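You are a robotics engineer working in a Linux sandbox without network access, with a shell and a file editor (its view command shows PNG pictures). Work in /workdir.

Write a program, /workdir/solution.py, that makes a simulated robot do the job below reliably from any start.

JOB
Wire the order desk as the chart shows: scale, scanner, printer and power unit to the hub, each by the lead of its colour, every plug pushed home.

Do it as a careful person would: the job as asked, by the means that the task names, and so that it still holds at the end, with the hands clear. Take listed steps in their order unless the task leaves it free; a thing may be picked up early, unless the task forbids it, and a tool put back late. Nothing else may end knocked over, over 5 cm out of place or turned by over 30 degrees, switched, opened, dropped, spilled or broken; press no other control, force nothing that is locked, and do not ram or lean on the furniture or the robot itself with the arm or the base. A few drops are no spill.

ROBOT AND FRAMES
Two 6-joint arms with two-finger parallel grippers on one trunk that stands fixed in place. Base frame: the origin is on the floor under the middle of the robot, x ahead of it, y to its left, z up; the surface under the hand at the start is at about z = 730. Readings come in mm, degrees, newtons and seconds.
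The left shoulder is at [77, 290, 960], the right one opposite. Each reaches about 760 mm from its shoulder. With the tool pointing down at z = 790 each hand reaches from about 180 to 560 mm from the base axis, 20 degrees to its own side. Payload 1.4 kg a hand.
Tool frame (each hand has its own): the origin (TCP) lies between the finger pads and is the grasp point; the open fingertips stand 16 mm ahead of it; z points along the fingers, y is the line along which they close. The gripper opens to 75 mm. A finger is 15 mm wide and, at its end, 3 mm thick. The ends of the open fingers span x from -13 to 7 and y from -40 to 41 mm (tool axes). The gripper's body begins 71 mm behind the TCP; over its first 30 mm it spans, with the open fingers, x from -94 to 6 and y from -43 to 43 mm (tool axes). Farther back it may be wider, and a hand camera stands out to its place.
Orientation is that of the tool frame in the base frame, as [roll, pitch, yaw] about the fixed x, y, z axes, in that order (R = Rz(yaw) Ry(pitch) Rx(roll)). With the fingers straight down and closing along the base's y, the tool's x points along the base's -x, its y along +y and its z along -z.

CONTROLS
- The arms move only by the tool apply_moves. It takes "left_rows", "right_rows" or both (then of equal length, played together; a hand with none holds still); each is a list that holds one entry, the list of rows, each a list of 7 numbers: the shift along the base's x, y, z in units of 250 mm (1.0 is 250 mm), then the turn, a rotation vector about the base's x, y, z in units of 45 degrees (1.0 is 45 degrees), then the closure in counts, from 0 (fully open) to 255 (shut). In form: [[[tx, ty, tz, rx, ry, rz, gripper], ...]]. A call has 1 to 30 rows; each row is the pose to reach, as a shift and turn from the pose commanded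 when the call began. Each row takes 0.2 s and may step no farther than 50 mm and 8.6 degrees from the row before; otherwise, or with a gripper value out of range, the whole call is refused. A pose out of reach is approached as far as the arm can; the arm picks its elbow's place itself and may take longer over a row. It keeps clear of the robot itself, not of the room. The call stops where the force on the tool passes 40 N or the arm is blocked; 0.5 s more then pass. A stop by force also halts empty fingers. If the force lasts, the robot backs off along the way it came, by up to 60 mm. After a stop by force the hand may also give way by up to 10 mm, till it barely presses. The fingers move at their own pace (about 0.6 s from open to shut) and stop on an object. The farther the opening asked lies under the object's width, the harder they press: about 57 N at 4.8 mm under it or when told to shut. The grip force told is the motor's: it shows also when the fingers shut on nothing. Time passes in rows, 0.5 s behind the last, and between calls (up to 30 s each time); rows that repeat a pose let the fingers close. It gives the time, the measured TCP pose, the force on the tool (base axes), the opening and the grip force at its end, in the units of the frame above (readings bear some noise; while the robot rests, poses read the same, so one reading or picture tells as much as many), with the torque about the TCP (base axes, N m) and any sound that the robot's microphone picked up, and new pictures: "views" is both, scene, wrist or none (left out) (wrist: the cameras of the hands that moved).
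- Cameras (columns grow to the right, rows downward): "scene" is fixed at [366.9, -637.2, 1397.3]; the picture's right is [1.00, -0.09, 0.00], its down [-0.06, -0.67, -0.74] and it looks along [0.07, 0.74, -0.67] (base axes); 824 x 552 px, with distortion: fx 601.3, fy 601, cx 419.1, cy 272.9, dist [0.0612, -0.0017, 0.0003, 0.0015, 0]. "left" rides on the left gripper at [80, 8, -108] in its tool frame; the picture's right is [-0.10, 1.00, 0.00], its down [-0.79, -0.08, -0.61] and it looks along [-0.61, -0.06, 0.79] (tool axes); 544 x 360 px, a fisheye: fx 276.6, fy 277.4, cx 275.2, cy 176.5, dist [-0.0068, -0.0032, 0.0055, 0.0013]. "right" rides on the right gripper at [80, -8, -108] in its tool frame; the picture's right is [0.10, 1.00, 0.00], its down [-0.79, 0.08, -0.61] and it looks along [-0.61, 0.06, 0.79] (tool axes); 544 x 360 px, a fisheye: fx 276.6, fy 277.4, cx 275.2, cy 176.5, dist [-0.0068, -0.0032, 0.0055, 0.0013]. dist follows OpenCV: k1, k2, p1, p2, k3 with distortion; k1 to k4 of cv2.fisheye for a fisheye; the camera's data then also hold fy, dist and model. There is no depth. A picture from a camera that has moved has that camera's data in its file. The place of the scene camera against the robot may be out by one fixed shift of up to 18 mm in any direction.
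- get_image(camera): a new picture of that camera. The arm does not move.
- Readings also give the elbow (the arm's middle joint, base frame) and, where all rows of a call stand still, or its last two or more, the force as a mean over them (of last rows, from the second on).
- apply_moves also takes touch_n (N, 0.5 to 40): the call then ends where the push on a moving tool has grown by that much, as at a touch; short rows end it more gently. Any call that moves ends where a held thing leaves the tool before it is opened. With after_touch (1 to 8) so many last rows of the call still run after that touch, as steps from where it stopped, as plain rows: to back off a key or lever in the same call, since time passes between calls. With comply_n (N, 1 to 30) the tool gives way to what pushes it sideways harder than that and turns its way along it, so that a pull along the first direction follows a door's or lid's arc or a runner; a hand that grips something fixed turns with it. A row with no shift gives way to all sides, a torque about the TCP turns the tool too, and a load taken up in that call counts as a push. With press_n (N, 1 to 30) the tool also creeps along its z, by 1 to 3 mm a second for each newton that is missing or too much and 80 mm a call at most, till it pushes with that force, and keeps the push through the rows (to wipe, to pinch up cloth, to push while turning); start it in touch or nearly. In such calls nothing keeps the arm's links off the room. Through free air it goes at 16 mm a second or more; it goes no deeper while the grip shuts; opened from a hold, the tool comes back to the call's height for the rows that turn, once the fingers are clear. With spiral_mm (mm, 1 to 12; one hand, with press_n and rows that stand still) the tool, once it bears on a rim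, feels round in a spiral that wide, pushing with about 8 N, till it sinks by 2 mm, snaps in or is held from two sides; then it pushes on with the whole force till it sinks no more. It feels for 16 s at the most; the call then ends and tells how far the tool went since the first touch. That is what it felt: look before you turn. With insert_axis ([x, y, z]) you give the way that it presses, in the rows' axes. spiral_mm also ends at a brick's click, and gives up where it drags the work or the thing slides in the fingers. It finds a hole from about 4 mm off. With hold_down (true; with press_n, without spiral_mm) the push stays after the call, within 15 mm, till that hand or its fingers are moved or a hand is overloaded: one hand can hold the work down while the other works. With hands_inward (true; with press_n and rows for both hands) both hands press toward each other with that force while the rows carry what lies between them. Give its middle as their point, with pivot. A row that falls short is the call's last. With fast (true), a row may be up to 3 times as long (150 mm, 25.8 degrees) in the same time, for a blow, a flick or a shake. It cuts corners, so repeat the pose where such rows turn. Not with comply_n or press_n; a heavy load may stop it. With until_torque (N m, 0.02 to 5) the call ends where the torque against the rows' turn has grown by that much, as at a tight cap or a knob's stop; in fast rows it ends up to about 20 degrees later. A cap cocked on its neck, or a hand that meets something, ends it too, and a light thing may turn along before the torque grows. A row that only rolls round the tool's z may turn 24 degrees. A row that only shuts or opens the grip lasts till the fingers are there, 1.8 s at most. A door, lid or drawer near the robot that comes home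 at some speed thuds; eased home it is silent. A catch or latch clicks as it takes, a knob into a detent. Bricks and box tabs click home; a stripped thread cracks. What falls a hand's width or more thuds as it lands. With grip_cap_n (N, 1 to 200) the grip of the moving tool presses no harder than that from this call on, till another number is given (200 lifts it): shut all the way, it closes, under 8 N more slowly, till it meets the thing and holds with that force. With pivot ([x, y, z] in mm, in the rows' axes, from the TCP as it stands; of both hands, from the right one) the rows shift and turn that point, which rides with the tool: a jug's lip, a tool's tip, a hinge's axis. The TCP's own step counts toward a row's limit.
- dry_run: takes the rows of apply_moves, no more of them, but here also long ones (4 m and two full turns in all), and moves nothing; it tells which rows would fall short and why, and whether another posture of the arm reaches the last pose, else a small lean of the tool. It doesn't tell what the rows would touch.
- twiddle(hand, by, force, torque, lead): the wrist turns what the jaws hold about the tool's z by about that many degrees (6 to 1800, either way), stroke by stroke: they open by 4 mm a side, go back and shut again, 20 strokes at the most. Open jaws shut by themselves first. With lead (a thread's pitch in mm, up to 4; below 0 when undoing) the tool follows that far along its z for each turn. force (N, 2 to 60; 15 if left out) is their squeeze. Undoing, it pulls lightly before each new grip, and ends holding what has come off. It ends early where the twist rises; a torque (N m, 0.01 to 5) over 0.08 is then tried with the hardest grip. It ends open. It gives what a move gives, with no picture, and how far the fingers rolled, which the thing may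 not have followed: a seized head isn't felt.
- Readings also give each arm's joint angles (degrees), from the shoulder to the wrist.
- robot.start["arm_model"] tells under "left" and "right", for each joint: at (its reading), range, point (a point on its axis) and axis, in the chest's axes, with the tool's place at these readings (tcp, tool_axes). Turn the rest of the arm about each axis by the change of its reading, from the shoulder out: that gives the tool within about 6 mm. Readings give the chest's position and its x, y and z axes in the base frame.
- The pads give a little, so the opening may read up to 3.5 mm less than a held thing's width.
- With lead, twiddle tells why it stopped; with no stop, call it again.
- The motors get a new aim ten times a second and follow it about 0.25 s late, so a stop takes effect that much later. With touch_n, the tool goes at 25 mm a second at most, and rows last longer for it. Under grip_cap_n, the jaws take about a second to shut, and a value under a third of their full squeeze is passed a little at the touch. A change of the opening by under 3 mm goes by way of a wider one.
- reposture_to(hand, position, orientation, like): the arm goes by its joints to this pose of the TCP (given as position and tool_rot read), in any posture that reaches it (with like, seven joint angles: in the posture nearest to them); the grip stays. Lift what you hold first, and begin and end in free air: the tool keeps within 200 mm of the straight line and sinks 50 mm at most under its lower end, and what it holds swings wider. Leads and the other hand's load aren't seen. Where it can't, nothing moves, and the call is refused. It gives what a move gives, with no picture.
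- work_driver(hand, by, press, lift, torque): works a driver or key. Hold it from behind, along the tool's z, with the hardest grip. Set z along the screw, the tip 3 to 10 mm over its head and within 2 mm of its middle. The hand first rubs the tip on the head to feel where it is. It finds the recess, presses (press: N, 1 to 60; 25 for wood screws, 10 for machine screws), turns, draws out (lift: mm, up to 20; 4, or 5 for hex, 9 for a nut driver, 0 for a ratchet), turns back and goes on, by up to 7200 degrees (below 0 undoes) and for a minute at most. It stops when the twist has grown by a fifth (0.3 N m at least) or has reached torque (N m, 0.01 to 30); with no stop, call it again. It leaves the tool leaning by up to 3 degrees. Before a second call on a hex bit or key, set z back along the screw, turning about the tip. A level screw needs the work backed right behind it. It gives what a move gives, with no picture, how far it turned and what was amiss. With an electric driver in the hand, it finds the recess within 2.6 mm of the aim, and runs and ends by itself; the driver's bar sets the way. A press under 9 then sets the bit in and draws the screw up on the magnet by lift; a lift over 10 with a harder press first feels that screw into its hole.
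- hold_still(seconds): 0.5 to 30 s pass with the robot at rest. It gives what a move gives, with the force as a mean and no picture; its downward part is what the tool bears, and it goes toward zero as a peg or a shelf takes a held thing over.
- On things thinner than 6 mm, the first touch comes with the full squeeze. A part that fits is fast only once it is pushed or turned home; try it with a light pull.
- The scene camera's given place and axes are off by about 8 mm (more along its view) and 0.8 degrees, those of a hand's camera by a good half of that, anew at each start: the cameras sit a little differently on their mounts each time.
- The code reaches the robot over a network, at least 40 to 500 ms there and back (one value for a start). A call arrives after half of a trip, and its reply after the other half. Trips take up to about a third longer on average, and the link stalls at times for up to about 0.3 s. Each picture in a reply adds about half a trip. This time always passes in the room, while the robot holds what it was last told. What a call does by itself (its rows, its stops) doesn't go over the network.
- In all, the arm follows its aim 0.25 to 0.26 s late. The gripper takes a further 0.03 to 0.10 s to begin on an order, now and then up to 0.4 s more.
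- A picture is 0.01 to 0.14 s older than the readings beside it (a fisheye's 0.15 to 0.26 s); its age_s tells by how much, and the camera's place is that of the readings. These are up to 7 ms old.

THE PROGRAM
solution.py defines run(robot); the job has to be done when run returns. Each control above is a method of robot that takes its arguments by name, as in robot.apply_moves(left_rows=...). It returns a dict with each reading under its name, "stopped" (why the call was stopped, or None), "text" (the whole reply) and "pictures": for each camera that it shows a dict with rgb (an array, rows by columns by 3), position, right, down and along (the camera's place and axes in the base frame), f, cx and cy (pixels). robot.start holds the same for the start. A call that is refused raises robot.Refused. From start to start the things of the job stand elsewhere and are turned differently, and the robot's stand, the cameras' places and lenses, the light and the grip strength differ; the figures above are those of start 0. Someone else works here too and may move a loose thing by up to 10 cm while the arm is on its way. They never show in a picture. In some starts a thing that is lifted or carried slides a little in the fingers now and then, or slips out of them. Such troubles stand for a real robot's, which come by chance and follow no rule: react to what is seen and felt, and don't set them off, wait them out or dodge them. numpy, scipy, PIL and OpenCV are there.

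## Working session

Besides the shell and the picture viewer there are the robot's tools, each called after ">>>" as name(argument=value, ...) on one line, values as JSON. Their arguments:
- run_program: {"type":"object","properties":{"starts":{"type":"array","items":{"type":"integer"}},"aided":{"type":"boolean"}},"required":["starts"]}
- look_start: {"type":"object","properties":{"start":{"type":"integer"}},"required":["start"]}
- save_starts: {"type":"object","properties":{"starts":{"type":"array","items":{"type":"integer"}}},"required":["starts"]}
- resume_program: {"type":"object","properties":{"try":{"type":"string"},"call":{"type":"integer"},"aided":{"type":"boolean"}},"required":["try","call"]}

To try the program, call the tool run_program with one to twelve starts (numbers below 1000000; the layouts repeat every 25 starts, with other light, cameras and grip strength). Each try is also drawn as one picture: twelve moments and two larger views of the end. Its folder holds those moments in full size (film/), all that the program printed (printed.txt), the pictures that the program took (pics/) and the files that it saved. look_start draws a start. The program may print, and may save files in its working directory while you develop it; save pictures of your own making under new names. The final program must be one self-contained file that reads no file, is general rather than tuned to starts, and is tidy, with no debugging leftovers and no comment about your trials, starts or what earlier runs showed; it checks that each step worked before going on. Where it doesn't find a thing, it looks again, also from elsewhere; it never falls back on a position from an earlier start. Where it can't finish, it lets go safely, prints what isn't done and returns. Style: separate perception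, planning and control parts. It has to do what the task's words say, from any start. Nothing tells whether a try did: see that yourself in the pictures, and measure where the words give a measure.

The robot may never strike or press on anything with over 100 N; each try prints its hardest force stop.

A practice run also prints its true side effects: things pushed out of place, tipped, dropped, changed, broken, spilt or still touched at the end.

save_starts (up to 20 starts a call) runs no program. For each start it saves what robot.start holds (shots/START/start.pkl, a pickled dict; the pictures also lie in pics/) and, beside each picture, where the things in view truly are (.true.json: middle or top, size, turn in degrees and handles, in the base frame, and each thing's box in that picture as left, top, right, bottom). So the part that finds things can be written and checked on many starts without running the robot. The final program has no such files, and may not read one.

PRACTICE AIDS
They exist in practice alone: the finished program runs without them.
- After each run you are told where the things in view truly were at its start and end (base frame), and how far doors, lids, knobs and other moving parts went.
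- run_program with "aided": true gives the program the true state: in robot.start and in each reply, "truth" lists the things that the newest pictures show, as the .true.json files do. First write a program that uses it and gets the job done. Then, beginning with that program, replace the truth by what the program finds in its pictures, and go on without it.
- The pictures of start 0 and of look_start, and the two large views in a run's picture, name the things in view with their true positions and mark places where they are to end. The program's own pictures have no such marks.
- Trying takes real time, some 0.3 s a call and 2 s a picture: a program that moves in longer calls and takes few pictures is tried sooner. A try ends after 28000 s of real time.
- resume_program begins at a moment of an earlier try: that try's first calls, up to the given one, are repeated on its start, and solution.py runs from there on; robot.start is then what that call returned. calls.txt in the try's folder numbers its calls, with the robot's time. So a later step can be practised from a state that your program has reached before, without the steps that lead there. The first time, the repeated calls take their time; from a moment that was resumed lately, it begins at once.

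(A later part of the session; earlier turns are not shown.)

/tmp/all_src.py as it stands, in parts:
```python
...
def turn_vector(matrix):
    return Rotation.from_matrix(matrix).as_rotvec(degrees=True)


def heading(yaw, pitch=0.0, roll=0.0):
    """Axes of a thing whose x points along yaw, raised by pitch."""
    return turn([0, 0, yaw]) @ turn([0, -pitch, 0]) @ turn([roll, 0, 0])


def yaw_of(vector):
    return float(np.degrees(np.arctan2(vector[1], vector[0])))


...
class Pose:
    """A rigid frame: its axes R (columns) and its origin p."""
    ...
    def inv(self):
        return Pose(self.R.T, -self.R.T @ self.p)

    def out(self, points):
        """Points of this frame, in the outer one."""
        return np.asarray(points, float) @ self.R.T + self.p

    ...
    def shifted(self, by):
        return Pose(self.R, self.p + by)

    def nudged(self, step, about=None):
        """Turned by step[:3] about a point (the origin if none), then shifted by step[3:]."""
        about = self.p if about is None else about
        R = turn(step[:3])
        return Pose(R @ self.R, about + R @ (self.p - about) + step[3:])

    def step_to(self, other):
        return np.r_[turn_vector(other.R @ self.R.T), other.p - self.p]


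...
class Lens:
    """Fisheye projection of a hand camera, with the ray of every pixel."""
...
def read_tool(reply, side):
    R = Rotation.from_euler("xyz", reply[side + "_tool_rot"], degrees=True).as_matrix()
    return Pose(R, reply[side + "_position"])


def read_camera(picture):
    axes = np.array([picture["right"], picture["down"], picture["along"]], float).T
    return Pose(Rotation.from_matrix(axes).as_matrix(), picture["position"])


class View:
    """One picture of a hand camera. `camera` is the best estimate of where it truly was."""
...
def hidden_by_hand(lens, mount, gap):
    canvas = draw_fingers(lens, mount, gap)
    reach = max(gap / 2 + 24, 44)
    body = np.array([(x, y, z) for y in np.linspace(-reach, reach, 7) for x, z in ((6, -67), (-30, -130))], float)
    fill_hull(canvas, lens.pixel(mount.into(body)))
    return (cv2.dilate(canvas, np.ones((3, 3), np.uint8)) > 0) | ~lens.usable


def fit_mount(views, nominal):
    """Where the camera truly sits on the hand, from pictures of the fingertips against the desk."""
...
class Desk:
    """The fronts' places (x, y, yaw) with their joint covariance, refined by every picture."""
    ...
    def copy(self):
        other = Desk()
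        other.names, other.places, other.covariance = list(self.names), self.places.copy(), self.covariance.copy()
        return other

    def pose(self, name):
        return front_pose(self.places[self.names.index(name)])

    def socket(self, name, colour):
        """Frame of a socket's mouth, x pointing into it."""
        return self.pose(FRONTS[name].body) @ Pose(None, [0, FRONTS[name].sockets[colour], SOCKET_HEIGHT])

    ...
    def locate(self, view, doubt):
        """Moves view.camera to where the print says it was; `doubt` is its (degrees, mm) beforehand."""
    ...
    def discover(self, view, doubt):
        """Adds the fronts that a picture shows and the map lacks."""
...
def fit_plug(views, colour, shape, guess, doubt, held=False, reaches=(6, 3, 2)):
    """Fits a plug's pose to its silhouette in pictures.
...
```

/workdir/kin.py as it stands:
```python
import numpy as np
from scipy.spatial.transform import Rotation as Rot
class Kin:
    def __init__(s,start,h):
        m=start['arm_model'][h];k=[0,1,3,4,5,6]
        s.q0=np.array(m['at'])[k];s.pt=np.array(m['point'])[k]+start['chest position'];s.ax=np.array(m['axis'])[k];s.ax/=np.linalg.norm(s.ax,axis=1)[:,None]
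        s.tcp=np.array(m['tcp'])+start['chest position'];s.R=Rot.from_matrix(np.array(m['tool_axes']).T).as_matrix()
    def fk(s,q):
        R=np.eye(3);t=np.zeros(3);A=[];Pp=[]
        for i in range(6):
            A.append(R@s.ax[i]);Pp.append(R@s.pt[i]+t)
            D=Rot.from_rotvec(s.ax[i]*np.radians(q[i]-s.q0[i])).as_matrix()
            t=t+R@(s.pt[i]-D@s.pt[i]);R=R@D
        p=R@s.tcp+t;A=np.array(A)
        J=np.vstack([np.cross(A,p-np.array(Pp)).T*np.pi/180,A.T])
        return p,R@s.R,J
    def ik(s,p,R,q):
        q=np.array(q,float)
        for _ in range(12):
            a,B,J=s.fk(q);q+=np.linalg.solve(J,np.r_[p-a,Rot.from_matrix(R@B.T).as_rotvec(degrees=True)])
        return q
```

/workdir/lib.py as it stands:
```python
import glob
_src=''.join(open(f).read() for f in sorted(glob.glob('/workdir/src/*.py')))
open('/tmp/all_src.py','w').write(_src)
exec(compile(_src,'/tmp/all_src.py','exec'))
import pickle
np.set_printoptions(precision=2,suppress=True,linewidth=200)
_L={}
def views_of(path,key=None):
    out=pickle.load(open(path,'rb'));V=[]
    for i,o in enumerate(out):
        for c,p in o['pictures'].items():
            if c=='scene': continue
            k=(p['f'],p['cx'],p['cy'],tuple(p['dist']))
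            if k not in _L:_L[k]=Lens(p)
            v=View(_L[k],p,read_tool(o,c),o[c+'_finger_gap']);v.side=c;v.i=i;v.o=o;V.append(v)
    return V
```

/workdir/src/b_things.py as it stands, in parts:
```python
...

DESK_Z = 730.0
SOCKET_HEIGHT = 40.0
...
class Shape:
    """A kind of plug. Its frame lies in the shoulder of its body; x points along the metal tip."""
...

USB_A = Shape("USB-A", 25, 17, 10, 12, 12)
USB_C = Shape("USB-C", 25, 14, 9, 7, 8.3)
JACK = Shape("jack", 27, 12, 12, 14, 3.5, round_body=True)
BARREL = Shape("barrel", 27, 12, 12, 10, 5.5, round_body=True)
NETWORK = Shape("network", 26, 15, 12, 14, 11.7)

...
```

```bash
cd /workdir; cat > fr3.py <<'E'
from lib import *
from kin import Kin,Rot
import glob
rec,start=pickle.load(open(sorted(glob.glob('runs/*_start0/rec.pkl'))[-1],'rb'))
K=Kin(start,'left')
for i,(p,R,o,k) in enumerate(rec):
    if 42<i<84: continue
    q=np.array(o['left_joint angles'])[[0,1,3,4,5,6]];t=read_tool(o,'left')
    print(k.ljust(6),(p-t.p).round(1),turn_vector(R@t.R.T).round(1),(K.ik(p,R,q)-q).round(1),t.p if 'ramp' in k else '')
E
python3 fr3.py
```

```text
move   [ 0.8 -1.8 -0.7] [ 0.1  0.  -0. ] [ 0.2  0.4 -0.6  0.3  0.2  0.1] 
zero   [ 0.8 -1.8 -0.7] [ 0.1  0.  -0. ] [ 0.2  0.4 -0.6  0.3  0.2  0.1] 
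zero6  [ 0.7 -1.8 -0.7] [ 0.1  0.  -0. ] [ 0.2  0.4 -0.6  0.3  0.2  0.1] 
move   [-0.1 -2.1  1.4] [-0.2  0.2 -0.4] [ 0.  -0.1 -0.3  0.3 -0.4 -0.1] 
still  [ 0.  -2.2  1.6] [-0.2  0.2 -0.4] [ 0.  -0.1 -0.3  0.3 -0.4 -0.1] 
zero   [ 0.  -2.2  1.6] [-0.2  0.2 -0.4] [ 0.1 -0.1 -0.3  0.3 -0.4 -0.1] 
zero6  [-0.1 -2.1  1.5] [-0.2  0.2 -0.4] [ 0.1 -0.1 -0.3  0.3 -0.4 -0.1] 
move   [-0.9 -1.5  2.9] [-0.3 -0.4 -0.2] [ 0.3 -0.6  0.5 -0.4  0.1  0. ] 
zero   [-0.9 -1.6  2.9] [-0.3 -0.4 -0.2] [ 0.3 -0.6  0.5 -0.4  0.1  0. ] 
zero6  [-0.8 -1.6  2.9] [-0.3 -0.4 -0.2] [ 0.3 -0.5  0.5 -0.4  0.1  0. ] 
move   [ 0.2 -2.   1.4] [ 0.2 -0.6 -0.3] [ 0.3  0.  -0.  -0.4  0.4 -0.4] 
still  [ 0.4 -1.8  1.7] [ 0.2 -0.6 -0.3] [ 0.3 -0.1 -0.  -0.4  0.3 -0.4] 
zero   [ 0.4 -1.8  1.7] [ 0.2 -0.6 -0.3] [ 0.3 -0.1 -0.  -0.4  0.3 -0.4] 
zero6  [ 0.5 -1.8  1.7] [ 0.2 -0.6 -0.3] [ 0.3 -0.1 -0.  -0.4  0.3 -0.4] 
move   [ 0.2 -1.8  0. ] [0.2 0.1 0.2] [ 0.2  0.3 -0.6  0.6  0.3  0.2] 
zero   [ 0.1 -1.8  0. ] [0.2 0.1 0.2] [ 0.2  0.3 -0.6  0.6  0.3  0.2] 
zero6  [ 0.1 -1.7  0. ] [0.2 0.1 0.2] [ 0.2  0.3 -0.6  0.6  0.3  0.2] 
move   [ 1.7  0.3 -0.4] [-0.1  0.1  0.1] [-0.2  0.2 -0.3  0.  -0.1  0.1] 
still  [ 1.7  0.2 -0.3] [-0.1  0.1  0.2] [-0.2  0.2 -0.3  0.  -0.1  0.1] 
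zero   [ 1.7  0.2 -0.3] [-0.1  0.1  0.2] [-0.2  0.2 -0.3  0.  -0.1  0.1] 
zero6  [ 1.7  0.2 -0.3] [-0.1  0.1  0.2] [-0.2  0.2 -0.3  0.  -0.1  0.1] 
move   [-1.8 -0.1 -0. ] [0.  0.2 0.1] [ 0.2 -0.2  0.2  0.4  0.   0.3] 
zero   [-1.8 -0.1 -0.1] [0.  0.2 0.1] [ 0.2 -0.2  0.2  0.4  0.   0.3] 
zero6  [-1.7 -0.1 -0. ] [0.  0.2 0.1] [ 0.2 -0.2  0.2  0.3  0.   0.3] 
move   [-0.8 -0.5 -0.2] [ 0.4  0.4 -0.3] [ 0.1  0.1 -0.4  0.6 -0.2 -0.3] 
still  [-0.8 -0.4 -0.2] [ 0.4  0.4 -0.3] [ 0.1  0.1 -0.3  0.6 -0.2 -0.3] 
zero   [-0.8 -0.3 -0.3] [ 0.4  0.4 -0.3] [ 0.1  0.1 -0.3  0.6 -0.2 -0.3] 
zero6  [-0.9 -0.2 -0.3] [ 0.4  0.4 -0.3] [ 0.1  0.1 -0.3  0.6 -0.2 -0.3] 
move   [-1.6  2.4 -2.7] [ 0.2  0.5 -0.1] [-0.2  0.1  0.5 -0.2 -0.4 -0.3] 
zero   [-1.4  1.8 -2.1] [ 0.2  0.4 -0.2] [-0.2 -0.   0.4 -0.2 -0.4 -0.3] 
zero6  [-1.3  1.7 -2.1] [ 0.2  0.4 -0.2] [-0.2 -0.   0.4 -0.2 -0.4 -0.3] 
move   [ 1.7 -1.4  3.4] [-0.6 -0.5  0.1] [-0.1 -0.4  0.1 -0.4 -0.1  0.2] 
still  [ 1.7 -1.4  3.4] [-0.6 -0.5  0.1] [-0.1 -0.4  0.1 -0.4 -0.1  0.2] 
zero   [ 1.8 -1.5  3.4] [-0.6 -0.5  0.1] [-0.1 -0.4  0.1 -0.4 -0.1  0.2] 
zero6  [ 1.8 -1.5  3.3] [-0.6 -0.5  0.1] [-0.1 -0.4  0.  -0.4 -0.1  0.2] 
move   [ 1.  -0.4 -1.4] [ 0.1  0.3 -0. ] [-0.1  0.5 -0.5  0.4 -0.2 -0. ] 
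zero   [ 1.  -0.2 -1.7] [ 0.1  0.4 -0.1] [-0.1  0.5 -0.5  0.3 -0.3 -0.1] 
zero6  [ 0.9 -0.2 -1.7] [ 0.1  0.4 -0.1] [-0.1  0.5 -0.5  0.3 -0.3 -0.1] 
move   [ 1.2 -0.4  0.1] [-0.   0.2 -0.1] [-0.1  0.1 -0.4  0.3 -0.3 -0.2] 
still  [ 1.2 -0.3  0.1] [-0.   0.2 -0.1] [-0.1  0.1 -0.3  0.3 -0.3 -0.2] 
zero   [ 1.1 -0.2  0. ] [-0.   0.2 -0.1] [-0.1  0.1 -0.3  0.3 -0.3 -0.2] 
zero6  [ 1.1 -0.2  0. ] [-0.   0.2 -0.1] [-0.1  0.1 -0.3  0.3 -0.3 -0.2] 
move   [ 1.1 -0.2  3.4] [-0.5 -0.4  0. ] [-0.2 -0.6  0.3 -0.3 -0.1 -0.1] 
ramp2  [ 2.4 -0.5 -0.2] [-0.1  0.1  0.3] [-0.2  0.4 -0.8  0.5 -0.1  0.2] [432.8  55.8 784.1]
ramp2  [ 2.4 -0.5  0.3] [-0.1  0.1  0.3] [-0.2  0.3 -0.8  0.6 -0.1  0.2] [432.8  55.8 784.1]
ramp2  [ 1.3  0.  -0.1] [0.  0.2 0.3] [-0.1  0.2 -0.6  0.7 -0.1  0.2] [433.9  55.3 785. ]
ramp2  [1.6 0.1 0.3] [-0.   0.1  0.4] [-0.2  0.2 -0.5  0.5 -0.1  0.2] [433.6  55.2 785.1]
ramp2  [1.4 0.2 0.5] [-0.1  0.1  0.3] [-0.1  0.1 -0.4  0.4 -0.1  0.2] [433.8  55.1 785.4]
ramp2  [1.2 0.  0.9] [-0.1  0.1  0.3] [-0.1 -0.  -0.4  0.4 -0.1  0.2] [434.   55.3 785.5]
ramp2  [1.3 0.1 1.3] [-0.1  0.1  0.3] [-0.1 -0.1 -0.4  0.5 -0.1  0.2] [433.9  55.2 785.6]
ramp2  [1.3 0.1 1.8] [-0.1  0.1  0.3] [-0.1 -0.2 -0.4  0.6 -0.1  0.2] [433.9  55.2 785.6]
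ramp2  [1.2 0.2 2.3] [-0.1  0.1  0.3] [-0.1 -0.3 -0.4  0.7 -0.1  0.2] [434.   55.1 785.6]
ramp2  [1.4 0.  2.7] [-0.2  0.   0.2] [-0.1 -0.3 -0.3  0.6 -0.1  0.2] [433.8  55.3 785.7]
ramp2  [1.4 0.  3.2] [-0.2  0.   0.2] [-0.1 -0.4 -0.4  0.7 -0.1  0.2] [433.8  55.3 785.7]
ramp2  [ 1.8 -0.3  3.8] [-0.3 -0.1  0.3] [-0.1 -0.4 -0.4  0.6 -0.1  0.2] [433.4  55.6 785.6]
ramp2  [ 1.8 -0.3  3.3] [-0.3 -0.1  0.3] [-0.1 -0.3 -0.4  0.5 -0.1  0.2] [433.4  55.6 785.6]
ramp2  [ 1.8 -0.3  2.7] [-0.3 -0.1  0.3] [-0.1 -0.2 -0.3  0.4 -0.1  0.2] [433.4  55.6 785.7]
ramp2  [ 1.8 -0.3  2.3] [-0.3 -0.1  0.3] [-0.1 -0.2 -0.3  0.3 -0.1  0.2] [433.4  55.6 785.6]
ramp2  [ 1.3 -0.5  1.7] [-0.3 -0.1  0.3] [-0.1 -0.1 -0.3  0.2 -0.1  0.2] [433.9  55.8 785.7]
ramp2  [ 1.6 -0.1  1.3] [-0.3 -0.1  0.3] [-0.2 -0.1 -0.3  0.1 -0.1  0.2] [433.6  55.4 785.6]
ramp2  [ 1.5 -0.2  0.7] [-0.3 -0.1  0.3] [-0.1  0.1 -0.3  0.1 -0.1  0.2] [433.7  55.5 785.7]
ramp2  [ 1.5 -0.2  0.2] [-0.3 -0.1  0.3] [-0.1  0.2 -0.2  0.  -0.1  0.2] [433.7  55.5 785.7]
ramp2  [ 1.3 -0.1 -0.3] [-0.2  0.   0.3] [-0.1  0.2 -0.2 -0.1 -0.1  0.2] [433.9  55.4 785.7]
ramp2  [ 0.5  0.1 -1. ] [-0.1  0.1  0.2] [-0.1  0.2 -0.2  0.1 -0.1  0.2] [434.7  55.2 785.9]
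ramp2  [ 0.1 -0.2 -1.3] [-0.   0.2  0.2] [-0.   0.3 -0.2  0.2 -0.1  0.2] [435.1  55.5 785.7]
ramp2  [ 0.1  0.  -1.8] [-0.   0.2  0.2] [-0.   0.4 -0.2  0.1 -0.1  0.2] [435.1  55.3 785.7]
ramp2  [ 0.4  0.2 -2. ] [0.  0.3 0.2] [-0.1  0.5 -0.3  0.2 -0.1  0.2] [434.8  55.1 785.4]
ramp2  [ 0.4  0.2 -2.5] [0.  0.3 0.2] [-0.1  0.6 -0.2  0.1 -0.1  0.2] [434.8  55.1 785.4]
ramp2  [ 0.2  0.6 -2.2] [0.  0.3 0.2] [-0.1  0.4 -0.2  0.3 -0.1  0.2] [435.   54.7 784.6]
ramp2  [ 0.4  0.3 -1.8] [-0.   0.2  0.2] [-0.1  0.3 -0.2  0.2 -0.1  0.2] [434.8  55.  783.7]
ramp2  [ 1.   0.9 -1.4] [-0.   0.2  0.3] [-0.2  0.2 -0.2  0.3 -0.1  0.1] [434.2  54.4 783.8]
ramp2  [ 0.5  0.4 -0.5] [-0.   0.2  0.2] [-0.1  0.2 -0.2  0.4 -0.1  0.1] [434.7  54.9 783.4]
ramp2  [ 0.5  0.4 -0. ] [-0.   0.2  0.2] [-0.1  0.1 -0.3  0.5 -0.1  0.1] [434.7  54.9 783.4]
ramp2  [0.8 0.7 0.5] [-0.   0.2  0.3] [-0.1 -0.  -0.3  0.5 -0.1  0.1] [434.4  54.6 783.4]
ramp2  [0.4 0.1 1. ] [-0.   0.2  0.2] [-0.1 -0.1 -0.3  0.6 -0.1  0.1] [434.8  55.2 783.4]
ramp2  [1.3 0.4 1.4] [-0.1  0.1  0.2] [-0.2 -0.1 -0.3  0.6 -0.2  0.1] [433.9  54.9 783.5]
ramp2  [1.2 0.4 1.9] [-0.1  0.1  0.2] [-0.2 -0.1 -0.3  0.6 -0.1  0.1] [434.   54.9 783.5]
ramp2  [1.2 0.4 2.4] [-0.1  0.1  0.2] [-0.2 -0.2 -0.3  0.7 -0.1  0.1] [434.   54.9 783.5]
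ramp2  [ 0.9 -0.2  2.8] [-0.1  0.1  0.2] [-0.1 -0.3 -0.4  0.7 -0.1  0.1] [434.3  55.5 783.6]
ramp1  [1.  0.3 2.8] [-0.1  0.1  0.2] [-0.2 -0.4 -0.3  0.7 -0.1  0.1] [434.2  55.5 783.6]
ramp1  [0.7 0.4 2.8] [-0.1  0.1  0.2] [-0.1 -0.4 -0.2  0.6 -0.1  0.1] [434.5  55.9 783.6]
ramp1  [0.7 0.9 2.8] [-0.1  0.1  0.2] [-0.2 -0.5 -0.1  0.5 -0.2  0.1] [434.5  55.9 783.6]
ramp1  [0.7 1.3 2.8] [-0.1  0.1  0.2] [-0.3 -0.5  0.   0.5 -0.2  0. ] [434.5  56.  783.6]
ramp1  [0.7 1.2 2.8] [-0.2  0.1  0. ] [-0.2 -0.5  0.   0.5 -0.2 -0. ] [434.5  56.6 783.6]
ramp1  [1.1 0.5 2.4] [-0.2  0.1  0. ] [-0.3 -0.4 -0.1  0.3 -0.3 -0.1] [434.1  57.8 784. ]
ramp1  [1.1 1.  2.4] [-0.2  0.1  0. ] [-0.3 -0.5  0.   0.3 -0.3 -0.1] [434.1  57.8 784. ]
ramp1  [1.2 0.3 2.1] [-0.3  0.   0.1] [-0.3 -0.3 -0.1  0.3 -0.3 -0.1] [434.   59.  784.3]
ramp1  [ 0.7 -0.7  2.3] [-0.3  0.  -0. ] [-0.2 -0.3 -0.1  0.2 -0.3  0.1] [434.5  60.5 784.1]
ramp1  [ 0.7 -0.2  2.4] [-0.3  0.  -0. ] [-0.2 -0.4 -0.   0.2 -0.3  0. ] [434.5  60.5 784. ]
ramp1  [1.6 0.1 3. ] [-0.4 -0.1  0. ] [-0.3 -0.4 -0.   0.1 -0.3 -0. ] [433.6  60.7 783.4]
ramp1  [ 1.4 -0.1  2.3] [-0.4 -0.1  0. ] [-0.2 -0.3 -0.1  0.  -0.4 -0.1] [433.8  61.4 784.1]
ramp1  [ 1.4 -0.6  2.3] [-0.4 -0.1  0. ] [-0.2 -0.3 -0.2  0.1 -0.3 -0. ] [433.8  61.4 784.1]
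ramp1  [ 1.6 -0.8  2.4] [-0.4 -0.1  0. ] [-0.2 -0.2 -0.3  0.2 -0.3  0. ] [433.6  61.1 784. ]
ramp1  [ 1.6 -1.3  2.3] [-0.4 -0.1  0. ] [-0.2 -0.2 -0.4  0.2 -0.3  0.1] [433.6  61.1 784.1]
ramp1  [ 1.5 -1.8  2.3] [-0.4 -0.1  0. ] [-0.1 -0.1 -0.5  0.3 -0.2  0.1] [433.7  61.1 784.1]
ramp1  [ 1.4 -2.   1.9] [-0.3  0.   0.1] [-0.   0.  -0.5  0.4 -0.2  0.2] [433.8  60.8 784.5]
ramp1  [ 1.5 -2.4  2. ] [-0.3  0.   0.1] [ 0.  -0.  -0.6  0.4 -0.2  0.2] [433.7  60.7 784.4]
ramp1  [ 1.5 -2.8  2. ] [-0.3  0.   0.1] [ 0.1  0.  -0.7  0.5 -0.1  0.3] [433.7  60.6 784.4]
ramp1  [ 1.9 -2.6  1.7] [-0.3  0.   0.1] [ 0.   0.1 -0.7  0.6 -0.1  0.3] [433.3  59.9 784.7]
ramp1  [ 0.6 -1.8  0.6] [-0.2  0.2  0.1] [ 0.1  0.1 -0.6  0.6 -0.1  0.4] [434.6  58.6 785.8]
ramp1  [ 0.7 -2.   0.6] [-0.2  0.2  0.1] [ 0.1  0.2 -0.7  0.7 -0.   0.4] [434.5  58.3 785.8]
ramp1  [ 1.5 -1.   0.5] [-0.   0.2  0.3] [-0.1  0.2 -0.7  0.7 -0.1  0.3] [433.7  56.8 785.9]
ramp1  [ 1.5 -1.4  0.4] [-0.   0.2  0.3] [-0.   0.3 -0.8  0.7 -0.1  0.3] [433.7  56.7 786. ]
ramp1  [ 0.2  0.5 -0.5] [0.  0.3 0.2] [-0.1  0.1 -0.4  0.6 -0.   0.3] [435.   54.3 786.9]
ramp1  [ 0.2 -0.1 -0.5] [0.  0.3 0.2] [-0.   0.2 -0.5  0.7  0.   0.3] [435.   54.4 786.9]
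ramp1  [ 0.2 -0.5 -0.5] [0.  0.3 0.2] [ 0.   0.2 -0.6  0.7  0.   0.4] [435.   54.3 786.9]
ramp1  [ 0.1  0.  -0.6] [0.  0.3 0.2] [-0.   0.2 -0.5  0.7  0.   0.3] [435.1  54.3 787. ]
ramp1  [-0.2  0.  -0.5] [0.  0.3 0.2] [ 0.   0.1 -0.4  0.6 -0.   0.3] [435.4  54.8 786.9]
ramp1  [-0.4  0.  -0.6] [0.  0.3 0.1] [-0.   0.1 -0.3  0.5 -0.1  0.2] [435.6  55.3 787. ]
ramp1  [-0.3  0.4 -0.6] [0.  0.3 0.1] [-0.1  0.  -0.2  0.4 -0.1  0.2] [435.5  55.4 787. ]
ramp1  [-0.3  0.9 -0.6] [0.  0.3 0.1] [-0.1 -0.  -0.1  0.3 -0.1  0.1] [435.5  55.4 787. ]
ramp1  [-0.   0.3  0.1] [-0.   0.2  0.1] [-0.1  0.  -0.1  0.3 -0.2  0.1] [435.2  56.5 786.3]
ramp1  [ 0.9 -0.3  1.1] [-0.2  0.   0. ] [-0.2 -0.  -0.3  0.3 -0.2  0. ] [434.3  57.6 785.3]
ramp1  [0.9 0.1 1.1] [-0.2  0.   0. ] [-0.2 -0.1 -0.2  0.2 -0.2 -0. ] [434.3  57.7 785.3]
ramp1  [0.9 0.6 1.1] [-0.2  0.   0. ] [-0.2 -0.1 -0.1  0.1 -0.3 -0.1] [434.3  57.7 785.3]
```

```bash
cd /workdir; python3 - <<'E'
import re
s=open('src/b_things.py').read()
s=s.replace('Shape("USB-A", 25, 17, 10, 12, 12)','Shape("USB-A", 27.0, 16.2, 9.2, 10, 12)').replace('Shape("USB-C", 25, 14, 9, 7, 8.3)','Shape("USB-C", 26.7, 13.3, 8.3, 7, 8.3)').replace('Shape("jack", 27, 12, 12, 14,','Shape("jack", 28.3, 11.55, 11.55, 14,').replace('Shape("barrel", 27, 12, 12, 10,','Shape("barrel", 28.5, 11.9, 11.9, 10,').replace('Shape("network", 26, 15, 12, 14,','Shape("network", 27.0, 14.25, 11.1, 14,').replace('DESK_Z = 730.0','DESK_Z = 730.0')
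open('src/b_things.py','w').write(s)
E
cat > src/k_hand.py <<'E'


# ======================================================================================
# Control: one arm
# ======================================================================================

def counts_for(gap):
    return float(np.clip(255.0 * (1 - gap / 75.0), 0, 255))


class Hand:
    """One arm with its gripper and camera. Its methods take and give true poses, not read ones."""

    def __init__(self, robot, side):
        self.robot, self.side = robot, side
        self.sign = 1 if side == "left" else -1
        picture = robot.start["pictures"][side]
        self.lens = Lens(picture)
        self._note(robot.start)
        self.aim = self.read
        self.counts = 0.0
        self.error = np.zeros(6)
        self.fixed_at = None
        self.nominal_mount = self.mount = self.read.inv @ read_camera(picture)
        self.mount_steps = []

    def _note(self, reply):
        self.reply = reply
        self.read = read_tool(reply, self.side)
        self.gap = reply[self.side + "_finger_gap"]
        self.force = np.array(reply.get(self.side + "_mean force", reply[self.side + "_contact_force"]))

    @property
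    def tool(self):
        return self.read.nudged(self.error)

    def as_read(self, pose):
        return pose.nudged(-self.error)

    def rows(self, poses):
        return [[[*map(float, step[3:] / 250), *map(float, step[:3] / 45), self.counts]
                 for step in map(self.aim.step_to, poses)]]

    def play(self, poses, **options):
        """Plays read poses as rows. Returns why the arm stopped, or None."""
        for first in range(0, len(poses), 30):
            part = poses[first:first + 30]
            self._note(self.robot.apply_moves(**{self.side + "_rows": self.rows(part)}, **options))
            self.aim = part[-1]
            if self.reply["stopped"] or "press_n" in options:
                self.aim = self.read
            if self.reply["stopped"]:
                break
        return self.reply["stopped"]

    def move(self, *waypoints, pace=45.0, rest=0, **options):
        poses = [self.aim]
        for waypoint in waypoints:
            start = poses[-1]
            step = start.step_to(self.as_read(waypoint))
            count = int(max(1, np.ceil(np.linalg.norm(step[3:]) / pace), np.ceil(np.linalg.norm(step[:3]) / 8)))
            poses += [start.nudged(step * (k + 1) / count) for k in range(count)]
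        return self.play(poses[1:] + poses[-1:] * rest, **options)

    def shift(self, by, pace=45.0, rest=0, **options):
        return self.move(self.aim.shifted(by).nudged(self.error), pace=pace, rest=rest, **options)

    def settle(self, pose, within=1.0, tries=3):
        """Steers out the lag that friction leaves."""
        for _ in range(tries):
            miss = self.read.step_to(self.as_read(pose))
            if np.linalg.norm(miss[3:]) < within:
                break
            self.play([self.aim.nudged(miss * [0.5, 0.5, 0.5, 1, 1, 1])])

    def grip(self, gap, **options):
        self.counts = counts_for(gap)
        return self.play([self.aim], **options)

    def picture(self):
        view = View(self.lens, self.robot.get_image(camera=self.side)["pictures"][self.side], self.tool, self.gap)
        if self.gap > 30:
            mount = fit_mount([view], self.nominal_mount) if len(self.mount_steps) < 7 else None
            if mount is not None:
                self.mount_steps.append(self.nominal_mount.step_to(mount))
                self.mount = self.nominal_mount.nudged(np.median(self.mount_steps, axis=0))
        view.camera = self.tool @ self.mount
        view.hidden = hidden_by_hand(self.lens, self.mount, self.gap)
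        return view

    def look(self, desk):
        """A picture, placed by the fronts in it; that also renews the arm's error."""
        view = self.picture()
        near = self.fixed_at is not None and np.abs(self.fixed_at.step_to(self.read) / [1, 1, 1, 8, 8, 8]).max() < 12
        doubt = (0.7, 2.0) if near else (2.5, 3.0)
        desk.locate(view, doubt)
        desk.discover(view, doubt)
        if view.located:
            self.error = self.read.step_to(view.camera @ self.mount.inv)
            self.fixed_at = self.read
        return view
E
cat > exp.py <<'E'
from lib import *
F=open('log.txt','w')
def log(*a): print(*a,file=F,flush=True)
DOWN=np.diag([-1.,1,-1])
def facing(p,yaw,tilt): return Pose(heading(yaw,tilt)@DOWN,p)
def hold_of(tilt,back=21.,shape=None):
    t=np.radians(tilt)
    return Pose(heading(0,tilt)@DOWN,[-back,0,6*np.sin(t)+16*np.cos(t)-(shape.height+0.8)/2])
class Spy:
    def __init__(s,r): s.r=r;s.start=r.start;s.n=0;s.truth={};s.note(r.start)
    def note(s,o):
        if 'truth' in o: s.truth=o['truth']
    def __getattr__(s,k):
        def f(**kw):
            o=getattr(s.r,k)(**kw);s.n+=1;s.note(o)
            if k=='apply_moves':
                h='left' if 'left_rows' in kw else 'right'
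                ex=[l for l in o['text'].split('\n') if not l.startswith(('left','right','chest','time'))]
                log('  #%d t=%.0f'%(s.n,o['time_s']),h[0],len(kw[h+'_rows'][0]),{a:b for a,b in kw.items() if 'rows' not in a},o[h+'_position'],'F',o[h+'_contact_force'],'gap',o[h+'_finger_gap'],ex)
            else: log('  #%d'%s.n,k)
            return o
        return f
def ang(P):
    x=P.R[:,0];return 'yaw %.1f pitch %.1f roll %.1f'%(yaw_of(x),np.degrees(np.arcsin(x[2])),np.degrees(np.arcsin(P.R[2,1])))
TOT={47:USB_A,44:USB_C,52:JACK,48:BARREL,51:NETWORK}
def true_plugs(truth,colour):
    R=[]
    for t in truth:
        if t['name']==colour+' plug':
            sh=TOT[int(t['size'][2])];H=heading(t['yaw']+90)
            c=np.array(t['centre'])+H[:,0]*(t['size'][2]/2-sh.tip);c[2]=DESK_Z+sh.height/2+.7
            R.append((sh,Pose(H,c)))
    return sorted(R,key=lambda r:-r[1].p[1])
def survey(robot):
    L,R=Hand(robot,'left'),Hand(robot,'right');D=Desk()
    for h in(L,R):
        h.move(facing([330,h.sign*150,930],0,15),rest=1);v=h.look(D);log(h.side,v.located and v.good,h.error)
        h.move(facing([340,h.sign*300,900],0,22),rest=1);v=h.look(D);log(h.side,v.located and v.good,h.error,len(h.mount_steps))
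    log(D.names,D.places)
    return L,R,D
def pick(h,D,colour,sh,P,tilt):
    G=hold_of(tilt,21,sh)
    h.counts=counts_for(sh.width+18)
    T=P@G
    h.move(T.shifted([-30,0,110]),T.shifted([-5,0,35]),rest=1)
    v=h.look(D);log(v.located and v.good,h.error)
    P,share=fit_plug([v],colour,sh,P,[.2,.2,4,5,5,.3],reaches=(12,6,3,2));log('plug',P.p,ang(P),share)
    T=P@G
    h.move(T.shifted([0,0,8]));h.settle(T.shifted([0,0,8]),1.5,2)
    h.shift([0,0,-16],touch_n=3);log('touch',h.tool.p-T.p)
    h.grip(0)
    v=h.look(D)
    guess=Pose(P.R,P.p);P2,share=fit_plug([v],colour,sh,guess,[.3,.5,3,3,3,.5],held=True,reaches=(8,4,2));log('in grip',P2.p,ang(P2),share,'gap',h.gap)
    held=h.tool.inv@P2;log('held',held.p,G.inv.p,turn_vector(G.R@held.R))
    return held
def check(h,D,colour,sh,held,S=None):
    v=h.look(D)
    P2,share=fit_plug([v],colour,sh,h.tool@held,[1,2,1,1,.5,1],held=True,reaches=(4,2));new=h.tool.inv@P2
    log('   check',v.located and v.good,'err',h.error,'slip',(held.inv@new).p,turn_vector((held.inv@new).R),'share %.2f'%share)
    if S is not None: Q=S.inv@P2;log('   TIP',Q.out([sh.tip,0,0]),'shoulder',Q.p,ang(Q))
    return new
def present(h,D,colour,sh,held,name,stand=8):
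    def at(d): return D.socket(name,colour)@Pose(None,[-sh.tip-d,0,0])@held.inv
    T=at(45)
    h.move(h.tool.shifted([0,0,25]),pace=15)
    h.move(Pose(h.tool.R,[min(h.tool.p[0],T.p[0]),h.tool.p[1],T.p[2]]),T,pace=25,rest=1)
    held=check(h,D,colour,sh,held,D.socket(name,colour))
    h.move(at(stand),pace=10);h.settle(at(stand),0.8,4)
    held=check(h,D,colour,sh,held,D.socket(name,colour))
    return held
E
cat > solution.py <<'E'
import sys;sys.path.insert(0,'/workdir')
from exp import *
def run(robot):
    truth=robot.start['truth']
    robot=Spy(robot)
    L,R,D=survey(robot)
    for h,colour,i,name in((L,'red',1,'hub'),(R,'blue',1,'printer')):
        sh,P=true_plugs(truth,colour)[i]
        log('=====',colour,sh.name,name)
        held=pick(h,D,colour,sh,P,42)
        held=present(h,D,colour,sh,held,name)
        S=D.socket(name,colour)
        h.shift(S.R[:,0]*14,touch_n=3)
        check(h,D,colour,sh,held,S)
        h.play([h.aim]*3,press_n=15,spiral_mm=3,insert_axis=[float(a) for a in S.R[:,0]])
        check(h,D,colour,sh,held,S)
        h.play([h.aim]*6,press_n=25,insert_axis=[float(a) for a in S.R[:,0]])
        check(h,D,colour,sh,held,S)
        h.grip(sh.width+14)
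        h.shift([-25,0,30]);h.look(D)
        h.move(facing([340,h.sign*300,900],0,22),rest=1);h.look(D)
        log(D.names,D.places)
E
```

```text
(no output)
```

>>> run_program(starts=[0], aided=true)

```text
start 0: the program ran to its end; ended at 105 s after 60 calls; force stops 1, the hardest at 40 N; side effects: none; picture: runs/008_start0/film.png
truly, at the start (base frame, mm): red lead middle [350.0, 150.0, 733.0]; red plug middle [445.0, 164.0, 736.0], turned -104.0 degrees; red plug middle [426.0, 95.0, 735.0], turned -103.0 degrees; yellow lead middle [396.0, 335.0, 732.0]; yellow plug middle [500.0, 415.0, 734.0], turned -95.0 degrees; yellow plug middle [486.0, 239.0, 735.0], turned -95.0 degrees; blue lead middle [348.0, -180.0, 732.0]; blue plug middle [433.0, -283.0, 736.0], turned -99.0 degrees; blue plug middle [462.0, -109.0, 736.0], turned -99.0 degrees; white lead middle [397.0, 35.0, 733.0]; white plug middle [477.0, -14.0, 736.0], turned -99.0 degrees; white plug middle [489.0, 56.0, 736.0], turned -100.0 degrees; slip printer middle [635.0, -228.0, 794.0], turned -97.0 degrees
truly, at the end (base frame, mm): red lead middle [404.0, 134.0, 733.0]; red plug middle [475.0, 186.0, 736.0], turned -80.0 degrees; red plug middle [502.0, 126.0, 735.0], turned -77.0 degrees; yellow lead middle [396.0, 335.0, 732.0]; yellow plug middle [500.0, 415.0, 734.0], turned -95.0 degrees; yellow plug middle [486.0, 239.0, 735.0], turned -95.0 degrees; blue lead middle [404.0, -122.0, 732.0]; blue plug middle [528.0, -159.0, 736.0], turned -73.0 degrees; blue plug middle [463.0, -103.0, 736.0], turned -135.0 degrees; white lead middle [397.0, 35.0, 733.0]; white plug middle [477.0, -14.0, 736.0], turned -99.0 degrees; white plug middle [489.0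, 56.0, 736.0], turned -100.0 degrees; slip printer middle [643.0, -226.0, 794.0], turned -100.0 degrees; postal scale middle [660.0, 344.0, 767.0], turned -76.0 degrees
```

```bash
cd /workdir; cat runs/008_start0/log.txt
```

```text
  #1 t=1 l 3 {} [330.1, 147.3, 929.2] F [1.9, -0.2, 0.8] gap 75.1 []
  #2 get_image
left {'hub': 20, 'scanner': 9, 'power': 9} [-1.07  0.75 -0.12  0.27  0.08 -3.02]
  #3 t=5 l 5 {} [340.4, 301.9, 905.5] F [1.1, 0.4, 0.7] gap 75.1 []
  #4 get_image
left {'hub': 29, 'scanner': 6, 'scale': 16} [-1.36  0.15 -1.26 -1.21 -1.38 -1.85] 0
  #5 t=7 r 3 {} [330.7, -147.0, 930.8] F [0.4, -0.1, 1.5] gap 75.1 []
  #6 get_image
right {'hub': 16, 'scanner': 4, 'power': 9} [-1.87  1.62  2.04  2.36  2.02  0.43]
  #7 t=10 r 5 {} [337.0, -297.9, 901.7] F [1.3, 0.8, 0.8] gap 75.1 []
  #8 get_image
right {'hub': 12, 'power': 9} [-1.02  1.34  2.03  2.3   3.77 -0.13] 2
['bank', 'scale'] [[536.32  55.42   0.65]
 [586.73 265.76  14.14]]
===== red USB-A hub
  #9 t=13 l 8 {} [412.0, 97.8, 784.2] F [-1.3, 0.9, 1.6] gap 34.0 []
  #10 get_image
{'hub': 13, 'scanner': 13, 'power': 9, 'scale': 12} [ 0.75  0.43 -2.81  0.27  2.59 -4.88]
plug [439.67  95.76 735.46] yaw -12.2 pitch -0.0 roll 0.0 0.9791666666666666
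  #11 t=15 l 1 {} [418.0, 94.9, 761.2] F [0.6, -0.6, -0.3] gap 34.0 []
  #12 t=16 l 1 {} [419.5, 97.9, 759.0] F [0.1, 0.4, 0.9] gap 34.0 []
  #13 t=17 l 1 {'touch_n': 3} [419.6, 98.4, 749.3] F [-0.9, 0.9, 1.3] gap 34.0 ["stopped in row 1 (left hand): the force on the tool changed by as much as was asked; the commanded pose now lies on the row's line, as far along as the tool got"]
touch [ 0.73  0.8  -1.95]
  #14 t=19 l 1 {} [419.9, 98.1, 749.5] F [-0.5, -0.6, -0.1] gap 15.9 []
  #15 get_image
in grip [434.31  96.61 735.92] yaw -15.0 pitch 0.7 roll 0.0 0.2916666666666667 gap 15.9
held [-4.65 -1.44 16.1 ] [-8.31  0.   22.16] [ 0.07 -0.15 -2.95]
  #16 t=21 l 2 {} [418.3, 100.2, 770.6] F [0.9, 0.3, -0.1] gap 15.9 []
  #17 t=23 l 5 {} [464.6, 122.1, 785.9] F [-0.4, 0.8, 0.2] gap 15.9 []
  #18 get_image
   check {'hub': 31, 'scanner': 12, 'power': 9, 'printer': 10, 'scale': 23} err [ 0.61  0.88 -2.87  0.39  2.89 -4.74] slip [-0.79 -0.84  0.41] [ 0.49 -2.62 -0.35] share 0.31
   TIP [-46.75   0.37   2.83] shoulder [-56.74   0.56   2.51] yaw -1.0 pitch 1.9 roll 0.2
  #19 t=25 l 4 {} [501.5, 122.1, 784.7] F [-1.5, 1.0, 0.3] gap 15.9 []
  #20 t=26 l 1 {} [503.1, 121.5, 784.5] F [-1.5, -0.4, -0.2] gap 15.9 []
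  #21 t=27 l 1 {} [504.8, 121.1, 783.9] F [-1.4, 0.7, 0.3] gap 15.9 []
  #22 t=28 l 1 {} [504.9, 121.2, 784.1] F [1.1, -1.2, -0.3] gap 15.9 []
  #23 t=29 l 1 {} [505.3, 121.8, 782.8] F [0.7, -0.7, 0.5] gap 15.5 []
  #24 get_image
   check {'hub': 31, 'scanner': 13, 'power': 9, 'scale': 19} err [ 0.46  0.87 -2.84  0.37  2.83 -4.78] slip [ 0.03 -0.31 -0.03] [-0.23  1.39  1.33] share 0.37
   TIP [-6.23 -0.35 -1.12] shoulder [-16.23  -0.5   -0.97] yaw 0.8 pitch -0.9 roll -0.5
  #25 t=31 l 1 {'touch_n': 3} [504.5, 121.0, 780.5] F [0.2, -0.1, -0.6] gap 15.5 ["stopped in row 1 (left hand): the force on the tool changed by as much as was asked; the commanded pose now lies on the row's line, as far along as the tool got"]
  #26 get_image
   check {'hub': 31, 'scanner': 13, 'power': 9, 'scale': 19} err [ 0.47  0.98 -2.8   0.62  3.92 -5.07] slip [-0.07  0.24 -0.02] [ 0.46 -0.99  0.57] share 0.27
   TIP [-6.94  0.19 -3.82] shoulder [-16.94  -0.01  -3.72] yaw 1.1 pitch -0.5 roll 0.2
  #27 t=50 l 3 {'press_n': 15, 'spiral_mm': 3, 'insert_axis': [0.9999398119360959, 0.010971440434380707, 0.0]} [512.0, 114.2, 764.5] F [-12.0, 2.4, 2.2] gap 15.5 ['the left tool went since the first touch: [1.7, -8.7, -4.2]']
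  #28 get_image
   check {'hub': 25, 'scanner': 13, 'power': 9, 'scale': 13} err [-0.44  1.37 -3.   -2.59  2.63 -5.25] slip [-0.08  0.31  0.07] [ 0.35 -0.59  0.38] share 0.27
   TIP [ -5.5   -8.51 -24.95] shoulder [-15.2   -8.36 -22.53] yaw -0.9 pitch -14.0 roll 0.7
  #29 t=52 l 6 {'press_n': 25, 'insert_axis': [0.9999398119360959, 0.010971440434380707, 0.0]} [509.1, 116.3, 766.9] F [-21.2, 4.0, 8.0] gap 15.5 []
  #30 get_image
   check {'hub': 25, 'scanner': 13, 'power': 9, 'scale': 15} err [-0.84  1.62 -2.9  -3.68  1.95 -4.09] slip [-0.16  0.46  0.06] [ 0.39 -0.82 -0.09] share 0.22
   TIP [-11.36  -7.09 -23.62] shoulder [-20.72  -6.7  -20.13] yaw -2.4 pitch -20.5 roll 1.6
  #31 t=54 l 1 {} [508.7, 122.4, 768.0] F [-19.8, 5.7, 9.9] gap 30.3 []
  #32 t=56 l 1 {} [509.4, 117.2, 780.1] F [0.1, -0.1, 0.2] gap 30.7 ['stops so far: 1', 'stopped in row 1 (left hand): the arm was blocked (hand on something outside); the commanded pose is now the measured one']
  #33 get_image
  #34 t=59 l 8 {} [348.4, 296.1, 907.8] F [1.7, 0.2, 1.6] gap 30.7 ['stops so far: 1']
  #35 get_image
['bank', 'scale', 'printer'] [[ 535.61   54.42    0.48]
 [ 586.87  264.65   14.34]
 [ 553.54 -168.89   -5.63]]
===== blue network printer
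  #36 t=62 r 6 {} [412.3, -280.0, 786.5] F [-0.6, -0.9, 1.5] gap 32.6 ['stops so far: 1']
  #37 get_image
{'hub': 9, 'power': 9, 'printer': 14} [-1.47  2.04  1.48  1.43  2.66 -2.04]
plug [ 448.54 -281.26  736.6 ] yaw -8.9 pitch -0.0 roll 0.0 1.0
  #38 t=63 r 1 {} [421.6, -278.2, 759.9] F [-1.2, -0.3, 1.3] gap 32.6 ['stops so far: 1']
  #39 t=64 r 1 {} [425.8, -279.9, 756.0] F [-0.1, 0.4, 0.5] gap 32.6 ['stops so far: 1']
  #40 t=66 r 1 {'touch_n': 3} [425.9, -279.5, 750.5] F [-0.7, -0.1, 0.8] gap 32.6 ['stops so far: 2, the hardest at 40 N', 'stopped in row 1 (right hand): the force on the tool passed its limit at 40 N (the readings are from after the stop); the commanded pose is now the measured one']
touch [-0.46  1.17  1.89]
  #41 t=67 r 1 {} [425.9, -279.6, 750.5] F [-0.2, 0.1, 0.0] gap 14.1 ['stops so far: 2, the hardest at 40 N']
  #42 get_image
in grip [ 447.08 -280.04  737.55] yaw -8.7 pitch -0.2 roll -0.0 0.8775510204081632 gap 14.1
held [-7.62 -0.07 21.18] [-8.94  0.   21.45] [ 0.5  -0.29  0.37]
  #43 t=68 r 2 {} [424.5, -278.7, 773.5] F [0.7, -0.2, -1.4] gap 14.1 ['stops so far: 2, the hardest at 40 N']
  #44 t=71 r 8 {} [471.1, -163.3, 782.5] F [-0.1, -0.3, -0.3] gap 14.1 ['stops so far: 2, the hardest at 40 N']
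  #45 get_image
   check {'hub': 28, 'power': 9, 'printer': 7} err [-2.19  1.85  1.58  1.44 -0.53 -3.41] slip [-0.97 -0.07 -0.26] [-0.18  0.99 -0.03] share 0.69
   TIP [-48.11  -4.12  -2.13] shoulder [-62.11  -4.12  -1.89] yaw 0.0 pitch -0.9 roll -0.5
  #46 t=73 r 4 {} [510.4, -162.9, 785.2] F [-2.2, -1.2, 0.1] gap 14.1 ['stops so far: 2, the hardest at 40 N']
  #47 t=74 r 1 {} [511.0, -163.9, 783.6] F [-1.3, -0.4, 0.1] gap 14.1 ['stops so far: 2, the hardest at 40 N']
  #48 t=75 r 1 {} [511.0, -163.9, 783.8] F [-0.9, -0.9, 0.4] gap 14.1 ['stops so far: 2, the hardest at 40 N']
  #49 get_image
   check {'hub': 14, 'power': 9, 'printer': 9} err [-2.1   1.97  1.75  0.71  1.87 -3.89] slip [-0.52 -0.12 -0.12] [ 0.56  1.09 -0.25] share 0.76
   TIP [-9.71  1.53 -1.23] shoulder [-23.71   1.56  -0.93] yaw -0.1 pitch -1.3 roll 0.5
  #50 t=77 r 1 {'touch_n': 3} [511.4, -164.2, 780.7] F [0.4, 0.1, -0.4] gap 14.1 ['stops so far: 2, the hardest at 40 N', "stopped in row 1 (right hand): the force on the tool changed by as much as was asked; the commanded pose now lies on the row's line, as far along as the tool got"]
  #51 get_image
   check {'hub': 14, 'power': 9, 'printer': 8} err [-2.1   1.95  1.69  0.85  0.51 -4.23] slip [-0.55  0.17 -0.13] [-0.12  0.62  0.33] share 0.55
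   TIP [-9.67  0.35 -5.15] shoulder [-23.66   0.27  -4.6 ] yaw 0.3 pitch -2.3 roll 0.2
  #52 t=96 r 3 {'press_n': 15, 'spiral_mm': 3, 'insert_axis': [0.9941329350736796, -0.1081651857197641, 0.0]} [526.3, -166.3, 776.8] F [-8.4, 1.2, 0.4] gap 14.1 ['the right tool went since the first touch: [3.2, -0.8, -5.6]', 'stops so far: 2, the hardest at 40 N']
  #53 get_image
   check {'hub': 12, 'power': 9, 'printer': 8} err [-1.61  2.6   2.33 -2.72  3.71 -3.37] slip [-0.06  0.32  0.34] [ 0.31 -1.35  0.49] share 0.90
   TIP [ -2.13   3.35 -15.64] shoulder [-15.57   2.73 -11.76] yaw 2.6 pitch -16.1 roll -2.2
  #54 t=99 r 6 {'press_n': 25, 'insert_axis': [0.9941329350736796, -0.1081651857197641, 0.0]} [536.7, -162.6, 781.3] F [-19.7, 1.0, 4.7] gap 14.1 ['stops so far: 2, the hardest at 40 N']
  #55 get_image
   check {'hub': 5, 'power': 4, 'printer': 1} err [-1.74  3.27  0.65 -9.49  2.34  0.53] slip [0.14 0.19 0.36] [-0.09 -1.49  0.2 ] share 0.88
   TIP [ 0.39  4.7  -8.69] shoulder [-12.85   4.62  -4.15] yaw 0.3 pitch -19.0 roll -3.4
  #56 t=100 r 1 {} [538.8, -157.0, 782.0] F [-17.8, 2.4, 4.4] gap 27.8 ['stops so far: 2, the hardest at 40 N']
  #57 t=101 r 1 {} [545.6, -163.9, 805.2] F [-1.5, 3.5, -3.7] gap 27.8 ['stops so far: 2, the hardest at 40 N']
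  #58 get_image
  #59 t=104 r 7 {} [439.6, -305.7, 941.4] F [1.7, -0.2, 0.0] gap 27.8 ['stops so far: 2, the hardest at 40 N']
  #60 get_image
['bank', 'scale', 'printer'] [[ 535.86   54.5     0.55]
 [ 586.78  264.95   14.45]
 [ 554.32 -168.24   -6.18]]
```

```bash
cd /workdir; cat > fr4.py <<'E'
from lib import *
from kin import Kin,Rot
import glob
for f in sorted(glob.glob('runs/*/rec.pkl')):
    rec,start=pickle.load(open(f,'rb'))
    K=Kin(start,'left');L=[];T=[];W=[];kinds=[]
    for r in rec:
        p,R,o=r[:3]
        q=np.array(o['left_joint angles'])[[0,1,3,4,5,6]];t=read_tool(o,'left')
        q=K.ik(t.p,t.R,q);J=K.fk(q)[2]
        w=np.r_[o.get('left_mean force',o['left_contact_force']),o['left_moment']]
        Js=J.copy();Js[:3]*=180/np.pi/1000
        L.append(K.ik(p,R,q)-q);T.append(-Js.T@w);W.append(np.r_[o['left_contact_force'],o['left_moment']])
    L=np.array(L);T=np.array(T);W=np.array(W)
    print(f)
    for j in range(6):
        a=np.polyfit(np.radians(L[:,j]),T[:,j],1);print(j,'K %.1f Nm/rad off %.3f deg  res %.3f Nm  corr %.2f'%(a[0],np.degrees(-a[1]/a[0]),(np.polyval(a,np.radians(L[:,j]))-T[:,j]).std(),np.corrcoef(L[:,j],T[:,j])[0,1]))
    if len(rec[0])>3:
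        i=[k for k in range(1,len(rec)) if rec[k][3]=='zero6'];print('noise',(W[i]-W[np.array(i)-1]).std(0)/1.41)
        for k in range(12): print(rec[k][3],W[k],rec[k][2].get('left_mean force'))
E
python3 fr4.py; sed -n 25,32p runs/008_start0/calls.txt | cut -c1-400
```

```text
runs/006_start0/rec.pkl
0 K 31.3 Nm/rad off -0.068 deg  res 0.200 Nm  corr 0.43
1 K 5.3 Nm/rad off 0.520 deg  res 0.254 Nm  corr 0.14
2 K 25.9 Nm/rad off -0.178 deg  res 0.344 Nm  corr 0.46
3 K -11.2 Nm/rad off 0.059 deg  res 0.184 Nm  corr -0.40
4 K -3.5 Nm/rad off -0.046 deg  res 0.088 Nm  corr -0.17
5 K 2.4 Nm/rad off -0.239 deg  res 0.036 Nm  corr 0.31
runs/006_start14/rec.pkl
0 K 10.8 Nm/rad off 0.196 deg  res 0.231 Nm  corr 0.16
1 K 1.0 Nm/rad off 3.449 deg  res 0.286 Nm  corr 0.02
2 K 29.2 Nm/rad off -0.029 deg  res 0.343 Nm  corr 0.45
3 K -7.4 Nm/rad off -0.221 deg  res 0.186 Nm  corr -0.28
4 K -1.9 Nm/rad off 0.554 deg  res 0.097 Nm  corr -0.10
5 K 1.9 Nm/rad off -0.045 deg  res 0.040 Nm  corr 0.21
runs/007_start0/rec.pkl
0 K 7.7 Nm/rad off -0.264 deg  res 0.209 Nm  corr 0.10
1 K 4.8 Nm/rad off 0.197 deg  res 0.187 Nm  corr 0.14
2 K 24.1 Nm/rad off -0.267 deg  res 0.248 Nm  corr 0.45
3 K -8.2 Nm/rad off 0.238 deg  res 0.142 Nm  corr -0.33
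4 K -2.8 Nm/rad off -0.301 deg  res 0.089 Nm  corr -0.10
5 K 1.2 Nm/rad off -0.158 deg  res 0.037 Nm  corr 0.13
noise [0.37 0.52 0.47 0.02 0.03 0.03]
move [-1.   -1.3   0.6   0.    0.02 -0.01] None
zero [-1.1   0.4   0.    0.    0.01  0.  ] [-0.58, 0.47, 0.33]
zero6 [-0.9   0.4   0.4   0.01  0.01  0.05] [-0.63, 0.46, 0.41]
move [-0.7  -0.3  -1.4   0.   -0.01  0.01] None
still [-0.6   0.1  -0.5   0.   -0.01  0.01] [-0.6, 0.26, -0.06]
zero [ 0.5   0.2   0.4   0.02 -0.06  0.04] [-0.57, 0.06, 0.09]
zero6 [-0.9  -0.4  -0.4  -0.04 -0.02  0.04] [-0.53, 0.23, -0.19]
move [ 0.8  -0.4  -0.5  -0.02 -0.02  0.04] None
zero [ 0.5   0.2   0.5   0.    0.04 -0.04] [0.87, -0.34, -0.31]
zero6 [ 0.3  -0.3   0.3   0.02  0.01  0.06] [0.6, -0.47, -0.26]
move [ 2.5  -1.   -1.9  -0.05 -0.01  0.01] None
still [ 1.1   0.3   0.1  -0.03  0.04  0.02] [0.71, -0.49, -0.45]
25 30.8 s apply_moves
26 31.1 s get_image
27 49.7 s apply_moves
28 50.0 s get_image
29 52.4 s apply_moves
30 52.6 s get_image
31 54.3 s apply_moves
32 56.0 s apply_moves
```

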